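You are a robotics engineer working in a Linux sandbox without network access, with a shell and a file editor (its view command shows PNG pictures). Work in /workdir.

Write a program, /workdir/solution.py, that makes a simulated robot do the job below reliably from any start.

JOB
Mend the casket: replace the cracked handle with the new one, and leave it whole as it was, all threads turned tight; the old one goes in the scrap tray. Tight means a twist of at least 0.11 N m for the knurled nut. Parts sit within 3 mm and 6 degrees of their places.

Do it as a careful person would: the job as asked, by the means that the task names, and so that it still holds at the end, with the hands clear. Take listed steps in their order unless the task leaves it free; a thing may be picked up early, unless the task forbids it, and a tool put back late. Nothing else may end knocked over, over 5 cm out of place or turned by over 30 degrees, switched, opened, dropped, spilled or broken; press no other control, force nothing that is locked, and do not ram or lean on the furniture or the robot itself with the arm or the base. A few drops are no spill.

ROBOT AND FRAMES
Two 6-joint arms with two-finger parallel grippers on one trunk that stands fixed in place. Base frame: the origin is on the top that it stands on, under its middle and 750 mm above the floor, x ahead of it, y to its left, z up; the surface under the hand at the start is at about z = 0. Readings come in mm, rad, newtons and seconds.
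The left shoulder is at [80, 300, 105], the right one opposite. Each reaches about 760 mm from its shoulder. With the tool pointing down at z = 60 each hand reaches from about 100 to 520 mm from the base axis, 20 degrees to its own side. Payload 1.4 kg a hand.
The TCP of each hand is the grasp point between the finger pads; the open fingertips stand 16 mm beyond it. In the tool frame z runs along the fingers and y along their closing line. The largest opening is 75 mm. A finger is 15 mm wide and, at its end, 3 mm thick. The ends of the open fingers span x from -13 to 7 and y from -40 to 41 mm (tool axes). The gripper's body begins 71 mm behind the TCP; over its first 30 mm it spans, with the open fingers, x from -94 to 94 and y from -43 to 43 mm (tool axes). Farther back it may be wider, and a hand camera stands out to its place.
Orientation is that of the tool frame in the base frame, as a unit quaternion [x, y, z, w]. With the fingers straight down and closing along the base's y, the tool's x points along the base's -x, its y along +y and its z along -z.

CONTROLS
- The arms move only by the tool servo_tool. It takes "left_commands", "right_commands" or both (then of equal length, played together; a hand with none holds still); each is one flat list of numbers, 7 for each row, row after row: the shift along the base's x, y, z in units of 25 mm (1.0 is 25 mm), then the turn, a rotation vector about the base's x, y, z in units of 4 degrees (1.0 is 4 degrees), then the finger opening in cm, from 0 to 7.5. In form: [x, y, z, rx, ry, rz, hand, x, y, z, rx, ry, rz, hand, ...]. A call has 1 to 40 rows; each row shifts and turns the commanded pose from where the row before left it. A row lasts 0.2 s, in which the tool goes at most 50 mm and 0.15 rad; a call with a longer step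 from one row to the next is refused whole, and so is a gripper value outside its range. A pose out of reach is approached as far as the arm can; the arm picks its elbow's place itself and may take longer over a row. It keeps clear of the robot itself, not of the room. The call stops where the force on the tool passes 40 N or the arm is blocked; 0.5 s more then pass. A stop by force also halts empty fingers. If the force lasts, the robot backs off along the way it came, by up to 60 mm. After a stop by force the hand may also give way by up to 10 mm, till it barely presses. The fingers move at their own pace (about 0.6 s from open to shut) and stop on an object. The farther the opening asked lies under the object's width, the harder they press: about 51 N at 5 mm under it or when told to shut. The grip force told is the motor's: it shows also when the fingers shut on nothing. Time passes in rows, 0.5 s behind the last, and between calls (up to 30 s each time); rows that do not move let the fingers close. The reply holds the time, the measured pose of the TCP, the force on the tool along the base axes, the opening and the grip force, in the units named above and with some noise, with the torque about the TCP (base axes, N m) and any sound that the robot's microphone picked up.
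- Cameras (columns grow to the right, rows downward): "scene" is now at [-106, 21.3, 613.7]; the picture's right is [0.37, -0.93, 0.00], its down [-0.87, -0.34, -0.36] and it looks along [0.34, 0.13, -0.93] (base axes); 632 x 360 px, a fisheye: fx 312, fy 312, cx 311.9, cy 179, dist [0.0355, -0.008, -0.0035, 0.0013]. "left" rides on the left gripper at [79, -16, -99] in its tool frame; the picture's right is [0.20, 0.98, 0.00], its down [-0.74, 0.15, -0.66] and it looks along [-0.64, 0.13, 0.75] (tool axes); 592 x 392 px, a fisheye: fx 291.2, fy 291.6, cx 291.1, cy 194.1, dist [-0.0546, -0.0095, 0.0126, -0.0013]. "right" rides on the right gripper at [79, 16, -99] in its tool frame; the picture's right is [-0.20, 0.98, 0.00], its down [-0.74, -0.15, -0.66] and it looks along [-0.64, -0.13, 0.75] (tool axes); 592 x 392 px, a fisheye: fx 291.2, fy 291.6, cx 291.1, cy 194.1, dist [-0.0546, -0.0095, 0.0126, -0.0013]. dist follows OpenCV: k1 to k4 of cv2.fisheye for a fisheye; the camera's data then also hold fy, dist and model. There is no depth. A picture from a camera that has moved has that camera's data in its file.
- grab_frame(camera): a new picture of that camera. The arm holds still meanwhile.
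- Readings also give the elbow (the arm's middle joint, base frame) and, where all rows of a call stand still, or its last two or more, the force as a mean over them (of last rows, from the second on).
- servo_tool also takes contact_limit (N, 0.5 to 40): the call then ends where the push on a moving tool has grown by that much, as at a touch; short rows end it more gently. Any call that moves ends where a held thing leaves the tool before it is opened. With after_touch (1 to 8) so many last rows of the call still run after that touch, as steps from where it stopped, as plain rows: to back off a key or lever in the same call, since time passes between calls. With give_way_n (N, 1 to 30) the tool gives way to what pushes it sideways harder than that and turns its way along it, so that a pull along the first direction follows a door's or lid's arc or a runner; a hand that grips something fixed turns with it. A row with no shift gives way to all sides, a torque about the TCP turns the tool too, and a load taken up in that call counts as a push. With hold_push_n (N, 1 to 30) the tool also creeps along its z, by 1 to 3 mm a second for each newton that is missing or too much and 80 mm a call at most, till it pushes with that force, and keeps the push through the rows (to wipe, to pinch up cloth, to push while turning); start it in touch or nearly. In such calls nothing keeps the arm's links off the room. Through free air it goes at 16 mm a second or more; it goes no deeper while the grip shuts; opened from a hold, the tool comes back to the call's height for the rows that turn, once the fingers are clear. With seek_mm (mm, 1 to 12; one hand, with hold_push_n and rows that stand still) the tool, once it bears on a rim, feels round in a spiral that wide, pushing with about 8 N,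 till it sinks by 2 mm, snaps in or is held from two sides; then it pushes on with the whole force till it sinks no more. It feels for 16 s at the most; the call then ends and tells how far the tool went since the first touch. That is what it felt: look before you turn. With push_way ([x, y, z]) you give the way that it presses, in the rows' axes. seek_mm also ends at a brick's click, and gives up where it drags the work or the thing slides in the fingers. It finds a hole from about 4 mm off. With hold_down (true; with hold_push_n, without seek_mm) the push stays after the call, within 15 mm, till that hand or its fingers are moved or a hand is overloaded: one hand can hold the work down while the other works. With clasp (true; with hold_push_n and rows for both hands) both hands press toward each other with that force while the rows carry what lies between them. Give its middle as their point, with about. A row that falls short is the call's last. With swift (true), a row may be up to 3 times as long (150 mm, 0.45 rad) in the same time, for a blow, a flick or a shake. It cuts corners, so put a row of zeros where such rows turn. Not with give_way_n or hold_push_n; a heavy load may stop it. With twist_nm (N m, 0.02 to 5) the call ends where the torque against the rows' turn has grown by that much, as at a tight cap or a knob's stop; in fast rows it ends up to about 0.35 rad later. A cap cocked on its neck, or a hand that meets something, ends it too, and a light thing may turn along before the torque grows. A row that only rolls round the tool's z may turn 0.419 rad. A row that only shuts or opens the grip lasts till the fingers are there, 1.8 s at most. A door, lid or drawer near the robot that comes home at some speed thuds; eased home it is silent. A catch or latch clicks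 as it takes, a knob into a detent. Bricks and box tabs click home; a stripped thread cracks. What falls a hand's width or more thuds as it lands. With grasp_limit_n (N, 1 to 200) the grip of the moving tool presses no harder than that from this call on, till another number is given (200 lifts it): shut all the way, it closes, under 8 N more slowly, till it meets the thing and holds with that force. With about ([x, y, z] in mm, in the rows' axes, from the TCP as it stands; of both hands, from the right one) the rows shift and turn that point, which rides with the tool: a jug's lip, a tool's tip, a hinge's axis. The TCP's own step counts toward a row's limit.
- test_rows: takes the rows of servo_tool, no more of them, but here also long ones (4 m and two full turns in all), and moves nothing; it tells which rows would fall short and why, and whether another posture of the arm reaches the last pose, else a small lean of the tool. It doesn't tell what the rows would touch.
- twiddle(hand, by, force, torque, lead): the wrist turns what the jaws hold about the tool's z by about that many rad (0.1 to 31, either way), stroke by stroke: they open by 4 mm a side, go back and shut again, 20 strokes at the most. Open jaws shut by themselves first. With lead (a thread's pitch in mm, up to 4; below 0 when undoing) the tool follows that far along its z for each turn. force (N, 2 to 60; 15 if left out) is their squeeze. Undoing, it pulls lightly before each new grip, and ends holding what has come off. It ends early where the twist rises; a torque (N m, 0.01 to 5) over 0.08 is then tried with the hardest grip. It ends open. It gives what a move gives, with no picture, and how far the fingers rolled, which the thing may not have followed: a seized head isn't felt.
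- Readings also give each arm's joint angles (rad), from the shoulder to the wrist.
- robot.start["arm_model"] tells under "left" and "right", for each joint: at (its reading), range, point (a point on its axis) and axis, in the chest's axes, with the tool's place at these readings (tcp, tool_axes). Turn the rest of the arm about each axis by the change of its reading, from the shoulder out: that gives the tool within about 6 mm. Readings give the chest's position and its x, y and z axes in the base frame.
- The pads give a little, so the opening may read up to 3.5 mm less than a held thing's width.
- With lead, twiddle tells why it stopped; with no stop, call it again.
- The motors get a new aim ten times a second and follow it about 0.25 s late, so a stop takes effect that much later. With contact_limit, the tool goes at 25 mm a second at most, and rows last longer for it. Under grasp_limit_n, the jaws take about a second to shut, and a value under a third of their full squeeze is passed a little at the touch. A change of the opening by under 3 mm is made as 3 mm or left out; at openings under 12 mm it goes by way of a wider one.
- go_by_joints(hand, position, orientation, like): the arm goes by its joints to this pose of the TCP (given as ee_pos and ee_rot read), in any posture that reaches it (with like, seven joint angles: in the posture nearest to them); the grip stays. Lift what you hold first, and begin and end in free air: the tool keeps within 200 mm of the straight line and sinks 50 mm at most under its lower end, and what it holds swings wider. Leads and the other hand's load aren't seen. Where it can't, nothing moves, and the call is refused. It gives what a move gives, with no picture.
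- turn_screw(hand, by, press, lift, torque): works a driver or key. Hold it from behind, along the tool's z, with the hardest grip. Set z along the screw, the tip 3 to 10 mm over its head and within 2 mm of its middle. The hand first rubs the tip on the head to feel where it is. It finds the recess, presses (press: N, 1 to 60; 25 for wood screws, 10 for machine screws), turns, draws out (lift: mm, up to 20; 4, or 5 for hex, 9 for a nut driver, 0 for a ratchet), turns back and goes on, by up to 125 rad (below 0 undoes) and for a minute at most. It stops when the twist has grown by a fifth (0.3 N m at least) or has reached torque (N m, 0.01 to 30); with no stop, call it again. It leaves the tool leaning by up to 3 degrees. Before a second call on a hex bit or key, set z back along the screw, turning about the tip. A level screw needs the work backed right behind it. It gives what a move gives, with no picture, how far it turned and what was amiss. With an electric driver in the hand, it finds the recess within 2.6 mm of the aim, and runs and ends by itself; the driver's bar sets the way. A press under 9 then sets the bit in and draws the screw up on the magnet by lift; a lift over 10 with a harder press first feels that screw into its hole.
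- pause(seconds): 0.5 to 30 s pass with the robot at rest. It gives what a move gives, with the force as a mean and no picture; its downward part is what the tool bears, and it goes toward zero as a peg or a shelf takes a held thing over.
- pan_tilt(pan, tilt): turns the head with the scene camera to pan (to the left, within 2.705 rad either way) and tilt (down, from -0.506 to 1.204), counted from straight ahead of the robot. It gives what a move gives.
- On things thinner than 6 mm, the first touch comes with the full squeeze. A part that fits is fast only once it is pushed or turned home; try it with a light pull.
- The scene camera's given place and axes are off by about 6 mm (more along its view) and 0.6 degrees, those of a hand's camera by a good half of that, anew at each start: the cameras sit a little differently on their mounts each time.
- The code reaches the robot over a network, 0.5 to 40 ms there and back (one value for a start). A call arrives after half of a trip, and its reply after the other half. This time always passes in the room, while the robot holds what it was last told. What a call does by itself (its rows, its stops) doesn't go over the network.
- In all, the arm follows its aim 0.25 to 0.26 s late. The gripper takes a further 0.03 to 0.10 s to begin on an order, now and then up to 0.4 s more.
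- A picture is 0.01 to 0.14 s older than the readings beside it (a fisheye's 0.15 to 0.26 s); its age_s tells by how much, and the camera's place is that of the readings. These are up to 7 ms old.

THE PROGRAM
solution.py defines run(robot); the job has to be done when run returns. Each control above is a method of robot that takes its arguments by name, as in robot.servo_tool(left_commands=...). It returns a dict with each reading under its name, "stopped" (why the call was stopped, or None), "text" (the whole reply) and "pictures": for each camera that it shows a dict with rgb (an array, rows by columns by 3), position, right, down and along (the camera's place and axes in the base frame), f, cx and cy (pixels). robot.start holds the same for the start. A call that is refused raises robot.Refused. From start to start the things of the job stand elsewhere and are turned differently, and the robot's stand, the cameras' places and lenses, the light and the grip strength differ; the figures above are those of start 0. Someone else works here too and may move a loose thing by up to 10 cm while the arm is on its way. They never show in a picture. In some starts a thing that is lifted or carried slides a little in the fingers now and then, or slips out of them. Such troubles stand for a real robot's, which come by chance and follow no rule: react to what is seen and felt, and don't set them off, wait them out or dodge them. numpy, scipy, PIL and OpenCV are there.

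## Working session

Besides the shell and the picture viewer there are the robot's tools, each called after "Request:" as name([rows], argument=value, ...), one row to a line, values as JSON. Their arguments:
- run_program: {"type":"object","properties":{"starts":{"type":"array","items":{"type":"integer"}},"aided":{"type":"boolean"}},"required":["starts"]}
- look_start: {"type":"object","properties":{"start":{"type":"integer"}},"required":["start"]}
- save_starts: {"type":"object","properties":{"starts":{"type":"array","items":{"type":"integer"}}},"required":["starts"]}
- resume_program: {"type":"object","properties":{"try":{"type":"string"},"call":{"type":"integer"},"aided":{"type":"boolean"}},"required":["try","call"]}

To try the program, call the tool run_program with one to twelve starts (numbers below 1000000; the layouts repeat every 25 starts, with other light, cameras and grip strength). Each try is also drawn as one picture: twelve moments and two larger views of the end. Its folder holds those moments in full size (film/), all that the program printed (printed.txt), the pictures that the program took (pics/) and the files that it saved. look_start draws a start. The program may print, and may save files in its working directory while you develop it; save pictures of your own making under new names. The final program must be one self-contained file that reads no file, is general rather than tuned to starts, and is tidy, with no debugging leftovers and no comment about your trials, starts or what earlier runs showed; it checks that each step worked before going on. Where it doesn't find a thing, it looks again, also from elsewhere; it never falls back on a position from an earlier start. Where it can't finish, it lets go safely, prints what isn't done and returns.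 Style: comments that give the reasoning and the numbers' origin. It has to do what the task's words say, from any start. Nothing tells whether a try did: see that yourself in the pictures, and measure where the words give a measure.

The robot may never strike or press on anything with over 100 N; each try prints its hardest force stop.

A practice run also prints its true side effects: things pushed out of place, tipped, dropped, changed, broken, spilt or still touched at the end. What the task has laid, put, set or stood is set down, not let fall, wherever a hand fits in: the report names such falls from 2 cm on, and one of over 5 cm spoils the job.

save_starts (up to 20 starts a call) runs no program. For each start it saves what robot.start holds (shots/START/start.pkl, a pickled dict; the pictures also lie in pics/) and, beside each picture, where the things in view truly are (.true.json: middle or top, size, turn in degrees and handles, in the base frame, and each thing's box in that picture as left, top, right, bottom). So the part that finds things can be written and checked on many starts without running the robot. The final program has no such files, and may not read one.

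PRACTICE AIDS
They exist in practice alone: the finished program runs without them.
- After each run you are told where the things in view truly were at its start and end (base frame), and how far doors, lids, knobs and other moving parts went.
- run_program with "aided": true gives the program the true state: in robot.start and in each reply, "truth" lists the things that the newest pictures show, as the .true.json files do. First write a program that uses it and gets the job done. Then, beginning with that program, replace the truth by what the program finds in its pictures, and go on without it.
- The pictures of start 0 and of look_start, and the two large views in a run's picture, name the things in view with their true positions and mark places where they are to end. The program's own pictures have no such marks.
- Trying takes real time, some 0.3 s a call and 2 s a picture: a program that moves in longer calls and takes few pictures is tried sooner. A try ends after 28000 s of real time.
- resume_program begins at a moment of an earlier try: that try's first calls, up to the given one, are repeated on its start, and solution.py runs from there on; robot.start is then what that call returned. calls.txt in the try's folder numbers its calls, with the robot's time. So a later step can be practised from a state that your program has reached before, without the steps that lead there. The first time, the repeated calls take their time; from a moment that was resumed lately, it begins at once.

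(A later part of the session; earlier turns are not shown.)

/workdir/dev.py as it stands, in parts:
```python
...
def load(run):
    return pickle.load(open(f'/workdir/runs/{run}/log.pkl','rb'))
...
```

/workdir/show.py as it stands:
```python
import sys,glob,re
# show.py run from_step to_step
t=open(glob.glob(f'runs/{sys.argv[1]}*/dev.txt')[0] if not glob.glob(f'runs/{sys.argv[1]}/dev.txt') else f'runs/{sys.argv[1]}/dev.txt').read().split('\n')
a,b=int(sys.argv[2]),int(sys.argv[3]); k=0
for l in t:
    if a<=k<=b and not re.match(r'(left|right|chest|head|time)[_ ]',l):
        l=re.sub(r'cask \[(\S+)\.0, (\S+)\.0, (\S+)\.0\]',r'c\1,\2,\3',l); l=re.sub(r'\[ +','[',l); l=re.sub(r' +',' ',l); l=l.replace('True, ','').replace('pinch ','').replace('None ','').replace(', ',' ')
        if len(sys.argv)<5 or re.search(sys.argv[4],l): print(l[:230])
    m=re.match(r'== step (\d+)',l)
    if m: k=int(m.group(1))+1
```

```bash
cd /workdir && cat > an51.py <<'E'
from dev import *
import sys
for run in sys.argv[1:]:
    log=load(run)
    for i,(n,kw,r) in enumerate(log):
        if n=='servo_tool' and 'left_commands' in kw and 15<r['left_gripper_width']<20:
            def T(r): return {t['name']:t for t in r.get('truth',[]) if 'centre' in t}
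            a,b,c=T(log[i-1][2]),T(r),T(log[i+1][2]); r2=log[i+1][2]; k='green casket'; h='cracked handle'
            print(run[9:],i,'R',round(np.hypot(*(np.array(r['left_ee_pos'][:2])-[80,300]))),'shut',(np.array(b[k]['centre'])-a[k]['centre']).astype(int),'lift',(np.array(r2['left_ee_pos'])-r['left_ee_pos']).round(1),'cask',(np.array(c[k]['centre'])-b[k]['centre']).astype(int),c[k]['tilt'],'handle',c[h]['centre'][2],c[h]['tilt'],'Fz',r2['left_ft_force'][2]); break
E
python3 an51.py $(ls runs | grep -E '^02[49]_start|^021_start(20|23|102|105|106|108|112|113)'); python3 show.py 029_start134 1 4 | grep -v "sink\|nudge\|sight\|on stud" | awk '{print $1,$3,$(NF-3),$(NF-2),$(NF-1),$NF}' | head -0; grep -o "^[0-9]* t[0-9]* [a-z]*.*cask \[[^]]*\] [-0-9.]*" runs/029_start134/dev.txt | sed 's/ t[0-9]* \([a-z]*\).*cask/ \1/' | awk '{k=$3$4$6} k!=p{print} {p=k}' | tr '\n' ';' | cut -c1-1500
```

```text
102 187 R 286 shut [0 0 0] lift [ 0.8  0.8 35.1] cask [0 0 0] 0 handle 114.0 1 Fz -3.0
105 182 R 256 shut [0 0 0] lift [-0.6  1.8 31. ] cask [0 0 0] 0 handle 112.0 1 Fz -2.5
106 203 R 307 shut [0 0 0] lift [ 1.7  0.9 30.7] cask [0 0 0] 0 handle 111.0 0 Fz -3.0
108 195 R 330 shut [0 0 0] lift [-0.3 -0.1 29.5] cask [0 0 0] 0 handle 110.0 1 Fz -3.6
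112 194 R 339 shut [0 0 0] lift [ 0.3 -0.7 28.3] cask [0 0 0] 0 handle 109.0 2 Fz -3.4
113 192 R 234 shut [0 0 0] lift [ 1.1  0.5 31.4] cask [0 0 0] 0 handle 111.0 0 Fz -3.9
20 196 R 267 shut [0 0 0] lift [ 1.5  1.1 29.8] cask [0 0 0] 0 handle 110.0 2 Fz -3.9
23 205 R 291 shut [0 0 0] lift [-0.3  1.  32.7] cask [0 0 0] 0 handle 112.0 0 Fz -3.1
100 196 R 216 shut [0 0 0] lift [-0.7  1.6 30.5] cask [0 0 0] 0 handle 110.0 0 Fz -3.1
101 219 R 354 shut [0 0 0] lift [-1.3 -2.6 33.4] cask [0 0 0] 0 handle 114.0 0 Fz -4.8
111 214 R 388 shut [0 0 0] lift [ 0.9  0.9 28.5] cask [0 0 0] 0 handle 109.0 1 Fz -3.5
114 200 R 344 shut [0 0 0] lift [-3.5 -0.6 30.6] cask [0 0 0] 0 handle 109.0 2 Fz -3.1
115 191 R 344 shut [0 0 0] lift [-0.4  1.1 30. ] cask [0 0 0] 0 handle 111.0 0 Fz -4.0
116 196 R 297 shut [0 0 0] lift [-0.3 -0.9 32.2] cask [0 0 0] 0 handle 112.0 1 Fz -3.1
117 188 R 260 shut [0 0 0] lift [-0.7  0.3 34.2] cask [0 0 0] 0 handle 113.0 0 Fz -2.9
118 207 R 340 shut [0 0 0] lift [ 0.7  1.2 29.6] cask [0 0 0] 0 handle 110.0 1 Fz -3.0
119 193 R 220 shut [0 0 0] lift [-0.1  2.2 32.4] cask [0 0 0] 0 handle 112.0 0 Fz -3.3
122 192 R 304 shut [0 0 0] lift [-2.2 -1.  30.5] cask [0 0 0] 0 handle 111.0 0 Fz -3.8
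124 176 R 236 shut [0 0 0] lift [-0.8 -0.4 33.8] cask [0 0 0] 0 handle 113.0 1 Fz -2.4
7 195 R 310 shut [0 0 0] lift [ 1.1  0.  27.7] cask [0 0 0] 0 handle 110.0 0 Fz -2.9
125 198 R 217 shut [0 0 0] lift [-1.   2.  30.9] cask [0 0 0] 0 handle 110.0 1 Fz -2.2
126 258 R 353 shut [0 0 0] lift [ 0.1 -0.1 33.6] cask [0 0 0] 0 handle 114.0 0 Fz -4.6
127 194 R 287 shut [0 0 0] lift [-1.3 -0.5 31.4] cask [0 0 0] 0 handle 112.0 0 Fz -2.7
128 187 R 290 shut [0 0 0] lift [ 0.9  3.2 30.7] cask [0 0 0] 0 handle 110.0 3 Fz -2.6
129 220 R 297 shut [0 0 0] lift [ 0.4  0.4 29.9] cask [0 0 0] 0 handle 111.0 2 Fz -2.9
130 211 R 255 shut [0 0 0] lift [ 0.8  0.3 31.8] cask [0 0 0] 0 handle 111.0 0 Fz -3.1
131 209 R 309 shut [0 0 0] lift [-2.  -1.4 32.3] cask [0 0 0] 0 handle 112.0 2 Fz -3.1
134 248 R 399 shut [0 0 0] lift [-0.3 -0.8 20.4] cask [0 2 4] 2 handle 101.0 9 Fz -9.5
9 first [357.0, 20.0, 42.0] -91.0;34 turned [357.0, 21.0, 42.0] -91.0;36 turned [356.0, 21.0, 42.0] -92.0;44 turned [355.0, 21.0, 42.0] -92.0;60 gripped [354.0, 21.0, 42.0] -93.0;71 above [373.0, 36.0, 42.0] -84.0;110 turned [373.0, 37.0, 42.0] -84.0;
```

```bash
cd /workdir; ls; ls src; wc -l src/*; cat build.sh; ls runs | tail -30
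```

```text
an1.py
an10.py
an11.py
an12.py
an13.py
an14.py
an15.py
an16.py
an17.py
an18.py
an19.py
an2.py
an20.py
an21.py
an22.py
an23.py
an24.py
an25.py
an26.py
an27.py
an28.py
an29.py
an3.py
an30.py
an31.py
an32.py
an33.py
an34.py
an35.py
an36.py
an37.py
an38.py
an39.py
an4.py
an40.py
an41.py
an42.py
an43.py
an44.py
an45.py
an46.py
an47.py
an48.py
an49.py
an5.py
an50.py
an51.py
an6.py
an7.py
an8.py
an9.py
build.sh
cal0.pkl
dev.py
discs2.pkl
fing.pkl
fing2.pkl
kin.py
mont.py
old
pic.py
pics
runs
shots
show.py
solution.py
src
start0
vis0.py
a_base.py
b_arm.py
c_vis.py
d_job.py
h_fault.py
z_dev.py
  249 src/a_base.py
  292 src/b_arm.py
  271 src/c_vis.py
  849 src/d_job.py
   59 src/h_fault.py
   52 src/z_dev.py
 1772 total
#!/bin/bash
# usage: build.sh [last step] [resume state file]
cd /workdir; cat src/[a-h]_*.py src/z_dev.py > solution.py
echo "LAST = ${1:-99}" >> solution.py
if [ -n "$2" ]; then echo "RESUME = '/workdir/$2'" >> solution.py; else echo "RESUME = None" >> solution.py; fi
python3 -m py_compile solution.py && rm -rf __pycache__; date
021_start20
021_start23
021_start7
022_start105
022_start23
023_start23
024_start100
024_start101
024_start111
024_start114
024_start115
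024_start116
024_start117
024_start118
024_start119
024_start122
024_start124
024_start7
025_start7
026_start7
027_start7
028_start7
029_start125
029_start126
029_start127
029_start128
029_start129
029_start130
029_start131
029_start134
```

```bash
cd /workdir; cat src/a_base.py src/b_arm.py
```

```text
import contextlib
import itertools

import cv2
import numpy as np
from scipy.spatial.transform import Rotation

LID = 62.0                    # height of the lid's top
STITCH = (104.0, 52.0, 7.0)   # half sides and corner radius of the seam round the lid
STUD_X, STUD_TOP = 80.0, 84.0
SHANK = 70.0                  # below its thread a stud is plain, with a ledge that can hold up a part
TAB = 5.0                     # thickness of a handle's ends
PINCH = 11.0                  # things are held this far beyond the TCP, 5 mm short of the fingertips
UP = np.array([0.0, 0.0, 1.0])


class Trouble(Exception):
    """A step did not work and could not be put right."""


# ---------------------------------------------------------------- geometry

def spin(axis, angle):
    """Rotation matrix about a unit axis."""
    x, y, z = axis
    cross = np.array([[0, -z, y], [z, 0, -x], [-y, x, 0]])
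    return np.eye(3) + np.sin(angle) * cross + (1 - np.cos(angle)) * cross @ cross


def rotvec(matrix):
    return Rotation.from_matrix(matrix).as_rotvec()


def turned(vector):
    return Rotation.from_rotvec(vector).as_matrix()


def wrap(angle):
    return (angle + np.pi) % (2 * np.pi) - np.pi


def align(angle):
    """The least turn that lines up two things whose ends are alike and whose yaws differ by angle."""
    return wrap(2 * angle) / 2


def heading(axes):
    return np.arctan2(axes[1, 0], axes[0, 0])


def tool_axes(yaw, lean=0.0, tilt=0.0):
    """Fingers down and the camera facing along yaw; the tips lean that way and tilt to the left of it."""
    return spin(UP, yaw) @ spin((0, 1, 0), -lean) @ spin((1, 0, 0), tilt) @ np.diag([-1.0, 1.0, -1.0])


def place(frame, points):
    """Points of a thing that lies at frame = (x, y, yaw), in the base frame."""
    return np.asarray(points, float) @ spin(UP, frame[2]).T + [frame[0], frame[1], 0]


def local(frame, points):
    """The inverse of place."""
    return (np.asarray(points, float) - [frame[0], frame[1], 0]) @ spin(UP, frame[2])


def box_distance(xy, a, b, r=0.0):
    """Signed distance from the rounded rectangle with half sides a and b."""
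    d = np.abs(xy[..., :2]) - [a - r, b - r]
    return np.linalg.norm(np.maximum(d, 0), axis=-1) + np.minimum(d.max(-1), 0) - r


def circle(radius, z, count, x=0.0):
    """Points and tangents of a level circle, anticlockwise."""
    angle = (np.arange(count) + 0.5) * 2 * np.pi / count
    c, s = np.cos(angle), np.sin(angle)
    return np.c_[x + radius * c, radius * s, 0 * c + z], np.c_[-s, c, 0 * c]


def polyline(corners, z, step):
    """Points and tangents along level straight edges, keeping half a step off the corners."""
    points, tangents = [], []
    corners = np.c_[corners, np.full(len(corners), z)]
    for a, b in zip(corners, corners[1:]):
        count = max(round(np.linalg.norm(b - a) / step), 1)
        points += [a + (b - a) * (k + 0.5) / count for k in range(count)]
        tangents += [(b - a) / np.linalg.norm(b - a)] * count
    return np.array(points), np.array(tangents)


def rectangle(a, b, z, step):
    return polyline([(a, -b), (a, b), (-a, b), (-a, -b), (a, -b)], z, step)


def silhouette(points, tangents, eye):
    """The outline of a prism with this top: where the eye sees a wall from outside, it runs along the wall's foot."""
    facing = ((eye - points) * np.cross(tangents, UP)).sum(1) > 0
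    return np.c_[points[:, :2], np.where(facing, 0, points[:, 2])], tangents


def join(*outlines):
    return tuple(np.vstack(each) for each in zip(*outlines))


# ---------------------------------------------------------------- pictures

class View:
    """One fisheye picture, with the pose that its camera is believed to have."""

    def __init__(self, picture):
        self.rgb = picture["rgb"].astype(np.float32)
        self.focal = np.array([picture["f"], picture["fy"]])
        self.centre = np.array([picture["cx"], picture["cy"]])
        self.dist = np.array(picture["dist"])
        self.pos = np.array(picture["position"], float)
        axes = np.array([picture["right"], picture["down"], picture["along"]]).T
        self.axes = Rotation.from_matrix(axes).as_matrix()
        # Hue as log(red / green) and log(green / blue): free of shade, and of the colour cast once the
        # grey bench is taken as neutral.
        logs = np.log(cv2.GaussianBlur(self.rgb, (0, 0), 0.7) + 6)
        hue = logs[..., :2] - logs[..., 1:]
        grey = (np.abs(hue).max(2) < 0.17) & (self.rgb[..., 1] > 70)
        self.red, self.yellow = np.moveaxis(hue - (np.median(hue[grey], 0) if grey.any() else 0), 2, 0)
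        self.light = logs[..., 1] - (np.median(logs[..., 1][grey]) if grey.any() else 4.8)
        # 1 where the picture shows the room: the lens ends 1.12 rad off its axis.
        radius = np.linalg.norm(np.indices(self.light.shape)[::-1].transpose(1, 2, 0) - self.centre, axis=2)
        self.clear = (radius < 1.12 * self.stretch(1.12) * self.focal[0]).astype(np.float32)

    def share(self, colour):
        """How surely each pixel has the colour, 0 to 1. Ramps end short of the things' own hues."""
        def ramp(value, low, high):
            return np.clip((value - low) / (high - low), 0, 1).astype(np.float32)

        red, yellow = self.red, self.yellow
        if colour == "green":     # the casket: -0.15 to -0.29, 0.13
            return ramp(yellow - red, 0.1, 0.22) * ramp(red, -0.02, -0.08)
        if colour == "tan":       # the new handle: 0.40, 0.55
            return ramp(np.minimum(red / 0.4, yellow / 0.55), 0.15, 0.85)
        if colour == "red":       # the tray: 0.8, 0.1
            return ramp(red - yellow, 0.1, 0.6)
        if colour == "brass":     # the nuts: 0.2, over 0.6
            return ramp(yellow - np.abs(red), 0.2, 0.45) * ramp(red, -0.08, 0.02)
        # the cracked handle: 0.19, 0.18 and half as bright as the bench
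        return ramp(np.minimum(red, yellow), 0.04, 0.12) * ramp(red, 0.5, 0.35) * ramp(self.light, -0.15, -0.4)

    def stretch(self, angle):
        return np.polyval([*self.dist[::-1], 1.0], angle * angle)

    def pixels(self, points):
        p = (np.asarray(points, float) - self.pos) @ self.axes
        radius = np.hypot(p[..., 0], p[..., 1]) + 1e-9
        angle = np.minimum(np.arctan2(radius, p[..., 2]), 1.4)   # the lens formula folds over farther out
        return p[..., :2] * (angle * self.stretch(angle) / radius)[..., None] * self.focal + self.centre

    def rays(self, pixels):
        """Unit rays in the camera's own axes."""
        m = (np.asarray(pixels, float) - self.centre) / self.focal
        radius = np.hypot(m[..., 0], m[..., 1]) + 1e-9
        angle = radius
        for _ in range(8):
            angle = radius / self.stretch(angle)
        return np.concatenate([m * (np.sin(angle) / radius)[..., None], np.cos(angle)[..., None]], -1)

    def hit(self, rays, z):
        """Where the rays meet the level plane at height z (far away if they don't)."""
        d = rays @ self.axes.T
        return self.pos + d * ((z - self.pos[2]) / np.minimum(d[..., 2], -1e-3))[..., None]


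def sample(image, pixels):
    """Interpolated values of an image at an array of pixels; zero outside it."""
    shape = pixels.shape[:-1]
    flat = pixels.reshape(-1, 2).astype(np.float32)
    grid = np.resize(flat, (len(flat) // 256 + 1, 256, 2))
    values = cv2.remap(image, grid[..., 0], grid[..., 1], cv2.INTER_LINEAR)
    return values.reshape(-1, *image.shape[2:])[:len(flat)].reshape(shape + image.shape[2:])


def peak(profiles, offsets):
    """Offset and height of each row's highest value, refined by a parabola."""
    rows = np.arange(len(profiles))
    i = np.clip(profiles.argmax(1), 1, len(offsets) - 2)
    a, b, c = (profiles[rows, i + k] for k in (-1, 0, 1))
    shift = np.clip(0.5 * (a - c) / np.minimum(a - 2 * b + c, -1e-6), -1, 1)
    return offsets[i] + shift * (offsets[1] - offsets[0]), b


def robust_fit(residuals, mean, cov, start, scale, rounds=3):
    """Gauss-Newton with Cauchy weights and a Gaussian prior; gives the estimate and its covariance."""
    info = np.linalg.inv(cov)
    steps = 1e-3 * np.sqrt(np.diag(cov))
    x = np.array(start, float)
    for _ in range(rounds):
        r = residuals(x)
        jac = np.array([(residuals(x + h * e) - r) / h for h, e in zip(steps, np.eye(len(x)))]).T
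        weight = 1 / (scale ** 2 + r ** 2)
        total = jac.T @ (weight[:, None] * jac) + info
        x -= np.linalg.solve(total, jac.T @ (weight * r) + info @ (x - mean))
    return x, np.linalg.inv(total)


def search(view, image, inside, outside, centre, span, yaws, cell=3.0):
    """Tries a shape at every place within span of centre: the image is to be high at the inside points
    and low at the outside ones. Gives the best frame (x, y, yaw) and the difference of the two means."""
    points = np.vstack([inside, outside])
    weights = np.r_[np.full(len(inside), 1 / len(inside)), np.full(len(outside), -1 / max(len(outside), 1))]
    rim = int(np.linalg.norm(points[:, :2], axis=1).max() / cell) + 1
    nx, ny = (2 * (np.ones(2) * span // cell) + 1).astype(int)
    grid = np.mgrid[-rim:nx + rim, -rim:ny + rim].transpose(1, 2, 0) - [nx // 2, ny // 2]
    grid = grid * cell + centre[:2]
    maps = {z: sample(image, view.pixels(np.dstack([grid, np.full(grid.shape[:2], z)]))) for z in set(points[:, 2])}
    best = (None, -1.0)
    for yaw in yaws:
        score = np.zeros((nx, ny), np.float32)
        cells = np.round(place((0, 0, yaw), points)[:, :2] / cell).astype(int) + rim
        for (i, j), z, weight in zip(cells, points[:, 2], weights):
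            score += np.float32(weight) * maps[z][i:i + nx, j:j + ny]
        i, j = np.unravel_index(score.argmax(), score.shape)
        if score[i, j] > best[1]:
            best = (np.r_[grid[i + rim, j + rim], yaw], float(score[i, j]))
    return best


def fit_outline(view, image, outline, start, spread, reaches, floor):
    """Moves outline(x) -> (points, tangents) onto the image's edges; x is expected within spread of start.

    The image is to fall outward across the outline (a colour image: to change), by more than floor for each
    pixel. Gives x and, for each point, whether such an edge lies on it and whether the point is in sight at all.
    """
    x = np.array(start, float)
    for reach in reaches:
        points, tangents = outline(x)
        edge = view.pixels(points)
        along = view.pixels(points + 0.01 * tangents) - edge
        normal = along[:, ::-1] * [-1, 1] / (np.linalg.norm(along, axis=1)[:, None] + 1e-12)
        offsets = np.arange(-reach, reach + 0.1, 0.5)
        slopes = np.gradient(sample(image, edge[:, None] + offsets[:, None] * normal[:, None]), 0.5, axis=1)
        shift, slope = peak(-slopes if image.ndim == 2 else np.linalg.norm(slopes, axis=2), offsets)
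        shown = sample(view.clear, edge) > 0.99
        good = (sample(view.clear, edge + (shift + 1)[:, None] * normal) > 0.99) & shown
        good &= (slope > floor) & (np.abs(shift) < reach - 0.25)
        seen = edge + shift[:, None] * normal

        def residuals(x):
            return ((seen - view.pixels(outline(x)[0])) * normal).sum(1) * good

        x, _ = robust_fit(residuals, np.array(start, float), np.diag(spread) ** 2, x, reach / 8)
    return x, good & (np.abs(residuals(x)) < 0.8), shown


# ---------------------------------------------------------------- the arms

class Arm:
    """One arm, steered joint by joint through the poses that servo_tool takes.

    A joint rests anywhere within a friction band round its aim, so the aim is put ahead of the wanted
    angle by that band. The true angles are the read ones plus offsets that the pictures tell.
    A pose is (x, y, z, yaw, lean, tilt): the pinch point, and the angles of tool_axes.
    """

    BAND = np.array([6, 18, 17, 12, 12, 16]) * 1e-3   # rad: how far each joint typically lags behind a slow aim
    JOINTS = [0, 1, 3, 4, 5, 6]                     # the third of the seven listed joints is a dummy
    DITHER = np.array([35, -30, 26, -22, 19, -16, 13, -10, 0]) * 1e-3   # from well over the band down to nothing

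    def __init__(self, robot, side):
        self.robot, self.side = robot, side
        start = robot.start
        model = start["arm_model"][side]
        chest, axes = np.array(start["chest position"]), np.array(start["chest axes"]).T
        self.zero = np.array(model["at"])[self.JOINTS]
        self.low, self.high = np.array(model["range"])[self.JOINTS].T
        self.points = np.array(model["point"])[self.JOINTS] @ axes.T + chest
        self.hinges = np.array(model["axis"])[self.JOINTS] @ axes.T
        self.hinges /= np.linalg.norm(self.hinges, axis=1)[:, None]
        self.zero_pos = axes @ model["tcp"] + chest
        self.zero_axes = Rotation.from_matrix(axes @ np.array(model["tool_axes"]).T).as_matrix()
        self.offsets = np.zeros(6)
        self.band = np.array([-self.BAND, self.BAND])   # going down and up; they change with the posture
        self.drift = np.array([0.004, 0.004, 0.003])    # rad: where the shaken wrist comes to rest beside its aim
        self.eye = None
        self.tracker = Tracker(self)
        self.read(start)
        self.aim = self.q.copy()
        self.opening = 75.0

    def forward(self, q, ahead=0.0):
        """The point that far ahead of the TCP, the tool's axes and the Jacobian at these joint angles."""
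        turn, shift = np.eye(3), np.zeros(3)
        hinges, points = [], []
        for hinge, point, angle in zip(self.hinges, self.points, q - self.zero):
            hinges.append(turn @ hinge)
            points.append(turn @ point + shift)
            step = spin(hinge, angle)
            shift = shift + turn @ (point - step @ point)
            turn = turn @ step
        axes = turn @ self.zero_axes
        pos = turn @ self.zero_pos + shift + ahead * axes[:, 2]
        hinges = np.array(hinges)
        return pos, axes, np.vstack([np.cross(hinges, pos - points).T, hinges.T])

    def bearing(self, point):
        """The direction in which a point lies from the arm's foot."""
        return np.arctan2(point[1] - self.points[0, 1], point[0] - self.points[0, 0])

    def angles(self, pose, near=None):
        """The joint readings at which the tool truly has this pose, or None."""
        if near is None:
            bearing = self.bearing(pose)
            near = np.r_[-bearing, self.zero[1:5], pose[3] - bearing]
        q, axes = near + self.offsets, tool_axes(*pose[3:])
        scale = np.array([1, 1, 1, 200, 200, 200])   # a turn counts like a shift at 200 mm
        for _ in range(20):
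            p, a, jac = self.forward(q, PINCH)
            error = np.r_[pose[:3] - p, rotvec(axes @ a.T)] * scale
            if np.linalg.norm(error) < 0.02:
                return q - self.offsets
            jac = jac * scale[:, None]
            step = np.linalg.solve(jac.T @ jac + 4 * np.eye(6), jac.T @ error)
            q += step * min(1, 0.5 / np.abs(step).max())
        return None

    def room(self, pose):
        """How far the nearest joint is from its end in this pose (rad); below zero if out of reach."""
        q = self.angles(np.array(pose, float))
        return -1.0 if q is None else min((q - self.low).min(), (self.high - q).min())

    def read(self, reply):
        """Takes in a reply. The angles come rounded to 0.1 degrees, so the finer TCP reading refines them."""
        self.reply = reply
        q = np.array(reply[self.side + "_joint angles"])[self.JOINTS]
        pos, axes, jac = self.forward(q)
        turn = Rotation.from_quat(reply[self.side + "_ee_rot"]).as_matrix() @ axes.T
        weight = np.r_[[1 / 0.1] * 3, [1 / 6e-4] * 9]
        error = np.r_[reply[self.side + "_ee_pos"] - pos, rotvec(turn), np.zeros(6)]
        system = np.vstack([jac, np.eye(6)])
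        self.q = q + np.linalg.lstsq(system * weight[:, None], error * weight, rcond=None)[0]
        self.width = reply[self.side + "_gripper_width"]
        self.force = np.array(reply[self.side + "_ft_force"])
        self.moment = np.array(reply[self.side + "_moment"])

    def frame(self):
        """Where the pinch point truly is and how the tool is turned, as far as is known."""
        return self.forward(self.q + self.offsets, PINCH)[:2]

    def pose(self):
        point, axes = self.frame()
        yaw, pitch, tilt = Rotation.from_matrix(axes @ np.diag([-1.0, 1.0, -1.0])).as_euler("ZYX")
        return np.r_[point, self.bearing(point) + wrap(yaw - self.bearing(point)), -pitch, tilt]

    def rows(self, aims):
        pos, axes, _ = self.forward(self.aim)
        rows = []
        for aim in aims:
            p, a, _ = self.forward(aim)
            rows += [*(p - pos) / 25, *np.degrees(rotvec(a @ axes.T)) / 4, self.opening / 10]
            pos, axes = p, a
        return {self.side + "_commands": [float(v) for v in rows]}

    def send(self, aims, opening=None, **options):
        """Plays joint aims as rows. The first row after a lag may be long, hence swift."""
        self.opening = self.opening if opening is None else opening
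        aims = np.clip(aims, self.low + 0.03, self.high - 0.03)   # nearer to its end, a joint upsets the others
        for k in range(0, len(aims), 40):
            reply = self.robot.servo_tool(**self.rows(aims[k:k + 40]), swift=True, **options)
            self.read(reply)
            self.aim = aims[:k + 40][-1]
            if reply["stopped"] or "out of reach" in reply["text"]:
                self.anchor()
                raise Trouble(f"the {self.side} arm was stopped: {reply['stopped'] or 'out of reach'}")

    def anchor(self):
        """Gives the robot the present pose outright, which moves the joints by 2 mrad at the most.

        Rows are relative and nothing tells where the robot's aim lies: after a stop it is unknown, and
        otherwise it strays by up to 1 mrad a call.
        """
        self.aim = self.q.copy()
        pos, axes, _ = self.forward(self.aim)
        try:
            self.read(self.robot.go_by_joints(hand=self.side, position=pos.tolist(),
                                              orientation=Rotation.from_matrix(axes).as_quat().tolist(),
                                              like=self.reply[self.side + "_joint angles"]))
        except self.robot.Refused as refusal:   # the readings still lead each move to its goal
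            print(f"The {self.side} arm's aim stays as it is: {refusal}")

    def clear(self, above, pose):
        """Whether the robot lets the arm come down to a pose, and its aim lead it, without meeting itself."""
        q = self.angles(pose)
        down, up = self.band + [[-0.015], [0.015]]
        aims = [q + [0, up[1], elbow[2], wrist[3], 0, 0] for elbow in (down, up) for wrist in (down, up)]
        return "short" not in self.robot.test_rows(**self.rows([self.angles(above), *aims]))["text"]

    def path(self, start, end, step, turn):
        """Joint angles along the straight way between two poses, eased in and out."""
        size = max(np.linalg.norm(end[:3] - start[:3]) / step, np.linalg.norm(end[3:] - start[3:]) / turn)
        count = int(np.ceil(size + min(size, 1)))
        speed = np.minimum(np.minimum(np.arange(1, count + 1), np.arange(count, 0, -1)), 2.0)
        path, q = [], None
        for t in np.cumsum(speed) / speed.sum():
            q = self.angles(start + t * (end - start), q)
            if q is None:
                raise Trouble(f"the {self.side} arm has no way to {np.round(end[:3])}")
            path.append(np.clip(q, self.low + 0.03, self.high - 0.03))
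        return path

    def lead(self, path):
        """The aims that drag the joints along a path of angles."""
        aims, at, lead = [], self.q.copy(), np.clip(self.aim - self.q, *self.band)
        for q in path:
            moves = np.abs(q - at) > 1.2e-3
            lead = np.where(moves, np.where(q < at, *self.band), lead)
            at = np.where(moves, q, at)
            aims.append(at + lead)
        # The wrist follows 0.1 s (half a row) later than the big joints, so it is sent that much earlier,
        # but not in the row before it starts: there the fingers may still have to open or shut.
        aims, steps = np.array(aims), np.diff([self.q, *path, path[-1]], axis=0)
        aims[:, 3:] += 0.48 * steps[1:, 3:] * steps[:-1].any(1)[:, None]
        return aims

    def follow(self, path, opening=None):
        """Goes along a path in free air, and learns from how the joints end how wide their bands are here."""
        way = path[-1] - [self.q, *path][max(len(path) - 3, 0)]
        way[5] = 0   # the roll is still creeping when a call ends
        self.send(self.lead(path), opening)
        for band, sign in zip(self.band, (-1, 1)):
            lag = sign * np.clip(sign * (self.aim - self.q), 0.003, 0.04)
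            band += 0.5 * (lag - band) * (sign * way > 0.012)

    def move(self, *poses, opening=None, step=36.0, turn=0.11):
        """Goes through the poses on straight ways, by at most step mm and turn rad a row."""
        path, start = [], self.pose()
        for pose in np.array(poses, float):
            path += self.path(start, pose, step, turn)
            start = pose
        if path:
            self.follow(path, opening)

    def grip(self, opening, force=200):
        """Opens or shuts the fingers where they are."""
        self.send([self.aim], opening, grasp_limit_n=force)

    def settle(self, pose, within=2.5, height=1.2, tries=3):
        """Edges all joints on until the tool is roughly at the pose; the shoulder alone mends the height."""
        for _ in range(tries):
            p, a, jac = self.forward(self.q + self.offsets, PINCH)
            error, turn = pose[:3] - p, rotvec(tool_axes(*pose[3:]) @ a.T)
            if np.linalg.norm(turn) < 0.016 and np.linalg.norm(error[:2]) < within:
                break
            step = np.linalg.solve(jac, np.r_[error, turn])
            step /= max(1, np.abs(step).max() / 0.05)
            lead, band = self.aim - self.q, np.where(step < 0, *self.band)
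            ahead = band * np.clip(lead / band, 0.9, 2.0)   # a joint that has stuck is pushed harder
            self.send([self.q + np.where(np.abs(step) > 1.5e-3, step + ahead, np.clip(lead, *0.7 * self.band))] * 2)
        for _ in range(3):
            high = self.frame()[0][2] - pose[2]
            if abs(high) > height:
                self.sink(high)

    def slack(self):
        """The aims at which no joint is about to move."""
        return self.q + self.band.mean(0)

    def nudge(self, point, shift, turn, free):
        """Shifts a point that rides with the tool sideways, and turns it about the vertical, by the wrist alone.

        Pushed slowly, a joint sticks and then jumps by up to 3 mm at the fingertips. Shaken ever more gently
        it comes to rest within 0.3 mm of the aim, but for a steady drift that is learnt while the tool is free.
        """
        pinch, start = self.frame()
        rider, goal, drift = start.T @ (point - pinch), point + shift, self.drift
        self.anchor()
        big = self.slack()[:3]
        for k in range(4):
            pinch, axes, jac = self.forward(self.q + self.offsets, PINCH)
            error = np.r_[(goal - pinch - axes @ rider)[:2], STUD_X * (turn - rotvec(axes @ start.T)[2])]
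            note("nudge", k, error, "drift", drift * 1e3)
            if k and np.linalg.norm(error) < 0.35:
                break
            moves = jac[:3, 3:] + np.cross(jac[3:, 3:].T, axes @ rider).T
            wrist = self.q[3:] + np.linalg.solve(np.vstack([moves[:2], STUD_X * jac[5, 3:]]), error)
            self.send([np.r_[big, wrist - drift + swing] for swing in self.DITHER])
            drift = np.clip(drift + 0.7 * (self.q[3:] - wrist), -0.03, 0.03)
        if free:
            self.drift = drift

    def descent(self, point):
        """How a point that rides with the tool moves for each radian that the shoulder lowers the arm."""
        pinch, _, jac = self.forward(self.q + self.offsets, PINCH)
        return jac[:3, 1] + np.cross(jac[3:, 1], point - pinch)

    def sink(self, depth, point=None):
        """Lowers the pinch point or another (below 0: lifts it) by the shoulder alone; gives how far it went.

        The shoulder is about level with the lid, so this way is nearly vertical, while the other joints stay
        held by their friction. At 80 N m a radian, whatever is met gets a push of 4 to 7 N.
        """
        pinch, axes = self.frame()
        point = pinch if point is None else point
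        rider, lever = axes.T @ (point - pinch), -self.descent(point)[2]
        sign, band = np.sign(depth), abs(self.band[int(depth > 0), 1])
        most = max(2 * band, 0.02) + 0.01 if depth > 0 else 0.06   # at rest it may stick twice as hard
        aims = np.tile(self.slack(), (int(abs(depth) / 2) + 2, 1))
        aims[:, 1] = self.q[1] + sign * band + np.linspace(0, depth / lever, len(aims))
        for _ in range(6):
            self.send(aims)
            pinch, axes = self.frame()
            went, lag = (point - pinch - axes @ rider)[2], sign * (self.aim[1] - self.q[1])
            note("sink", round(depth, 1), round(went, 1), "lag", round(lag * 1e3), "band", round(band * 1e3))
            if sign * (depth - went) < 0.8 or lag > most - 0.002:
                break
            aims = aims[-1:]
            aims[0, 1] = self.q[1] + sign * min(lag + 0.006, most)
        return went

    def look(self):
        """A picture from the hand's camera, placed by the joint angles. The wrist needs a moment to come to rest."""
        self.read(self.robot.pause(seconds=0.5))
        view = View(self.robot.grab_frame(camera=self.side)["pictures"][self.side])
        self.mount(view, self.offsets)
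        self.mask(view)
        return view

    def mount(self, view, offsets):
        pos, axes, _ = self.forward(self.q + offsets)
        view.pos, view.axes = pos + axes @ self.eye[0], axes @ self.eye[1]

    def fingers(self, opening):
        """Points all over each finger, from the pinch point in the tool's axes."""
        corners = FINGER + [0, opening / 2, -PINCH]
        cloud = corners[:, None, None] + np.linspace(0, 1, 6)[:, None] * (corners - corners[:, None])[:, :, None]
        return [cloud.reshape(-1, 3) * [1, sign, 1] for sign in (-1, 1)]

    def mask(self, view):
        """Marks what the fingers and, from row 300 on, the palm hide."""
        point, axes = self.frame()
        for finger in self.fingers(self.width):
            hull = cv2.convexHull(view.pixels(finger @ axes.T + point).round().astype(np.int32))
            cv2.fillConvexPoly(view.clear, hull, 0)
        view.clear[300:] = 0
        view.clear = cv2.erode(view.clear, np.ones((5, 5)))
```

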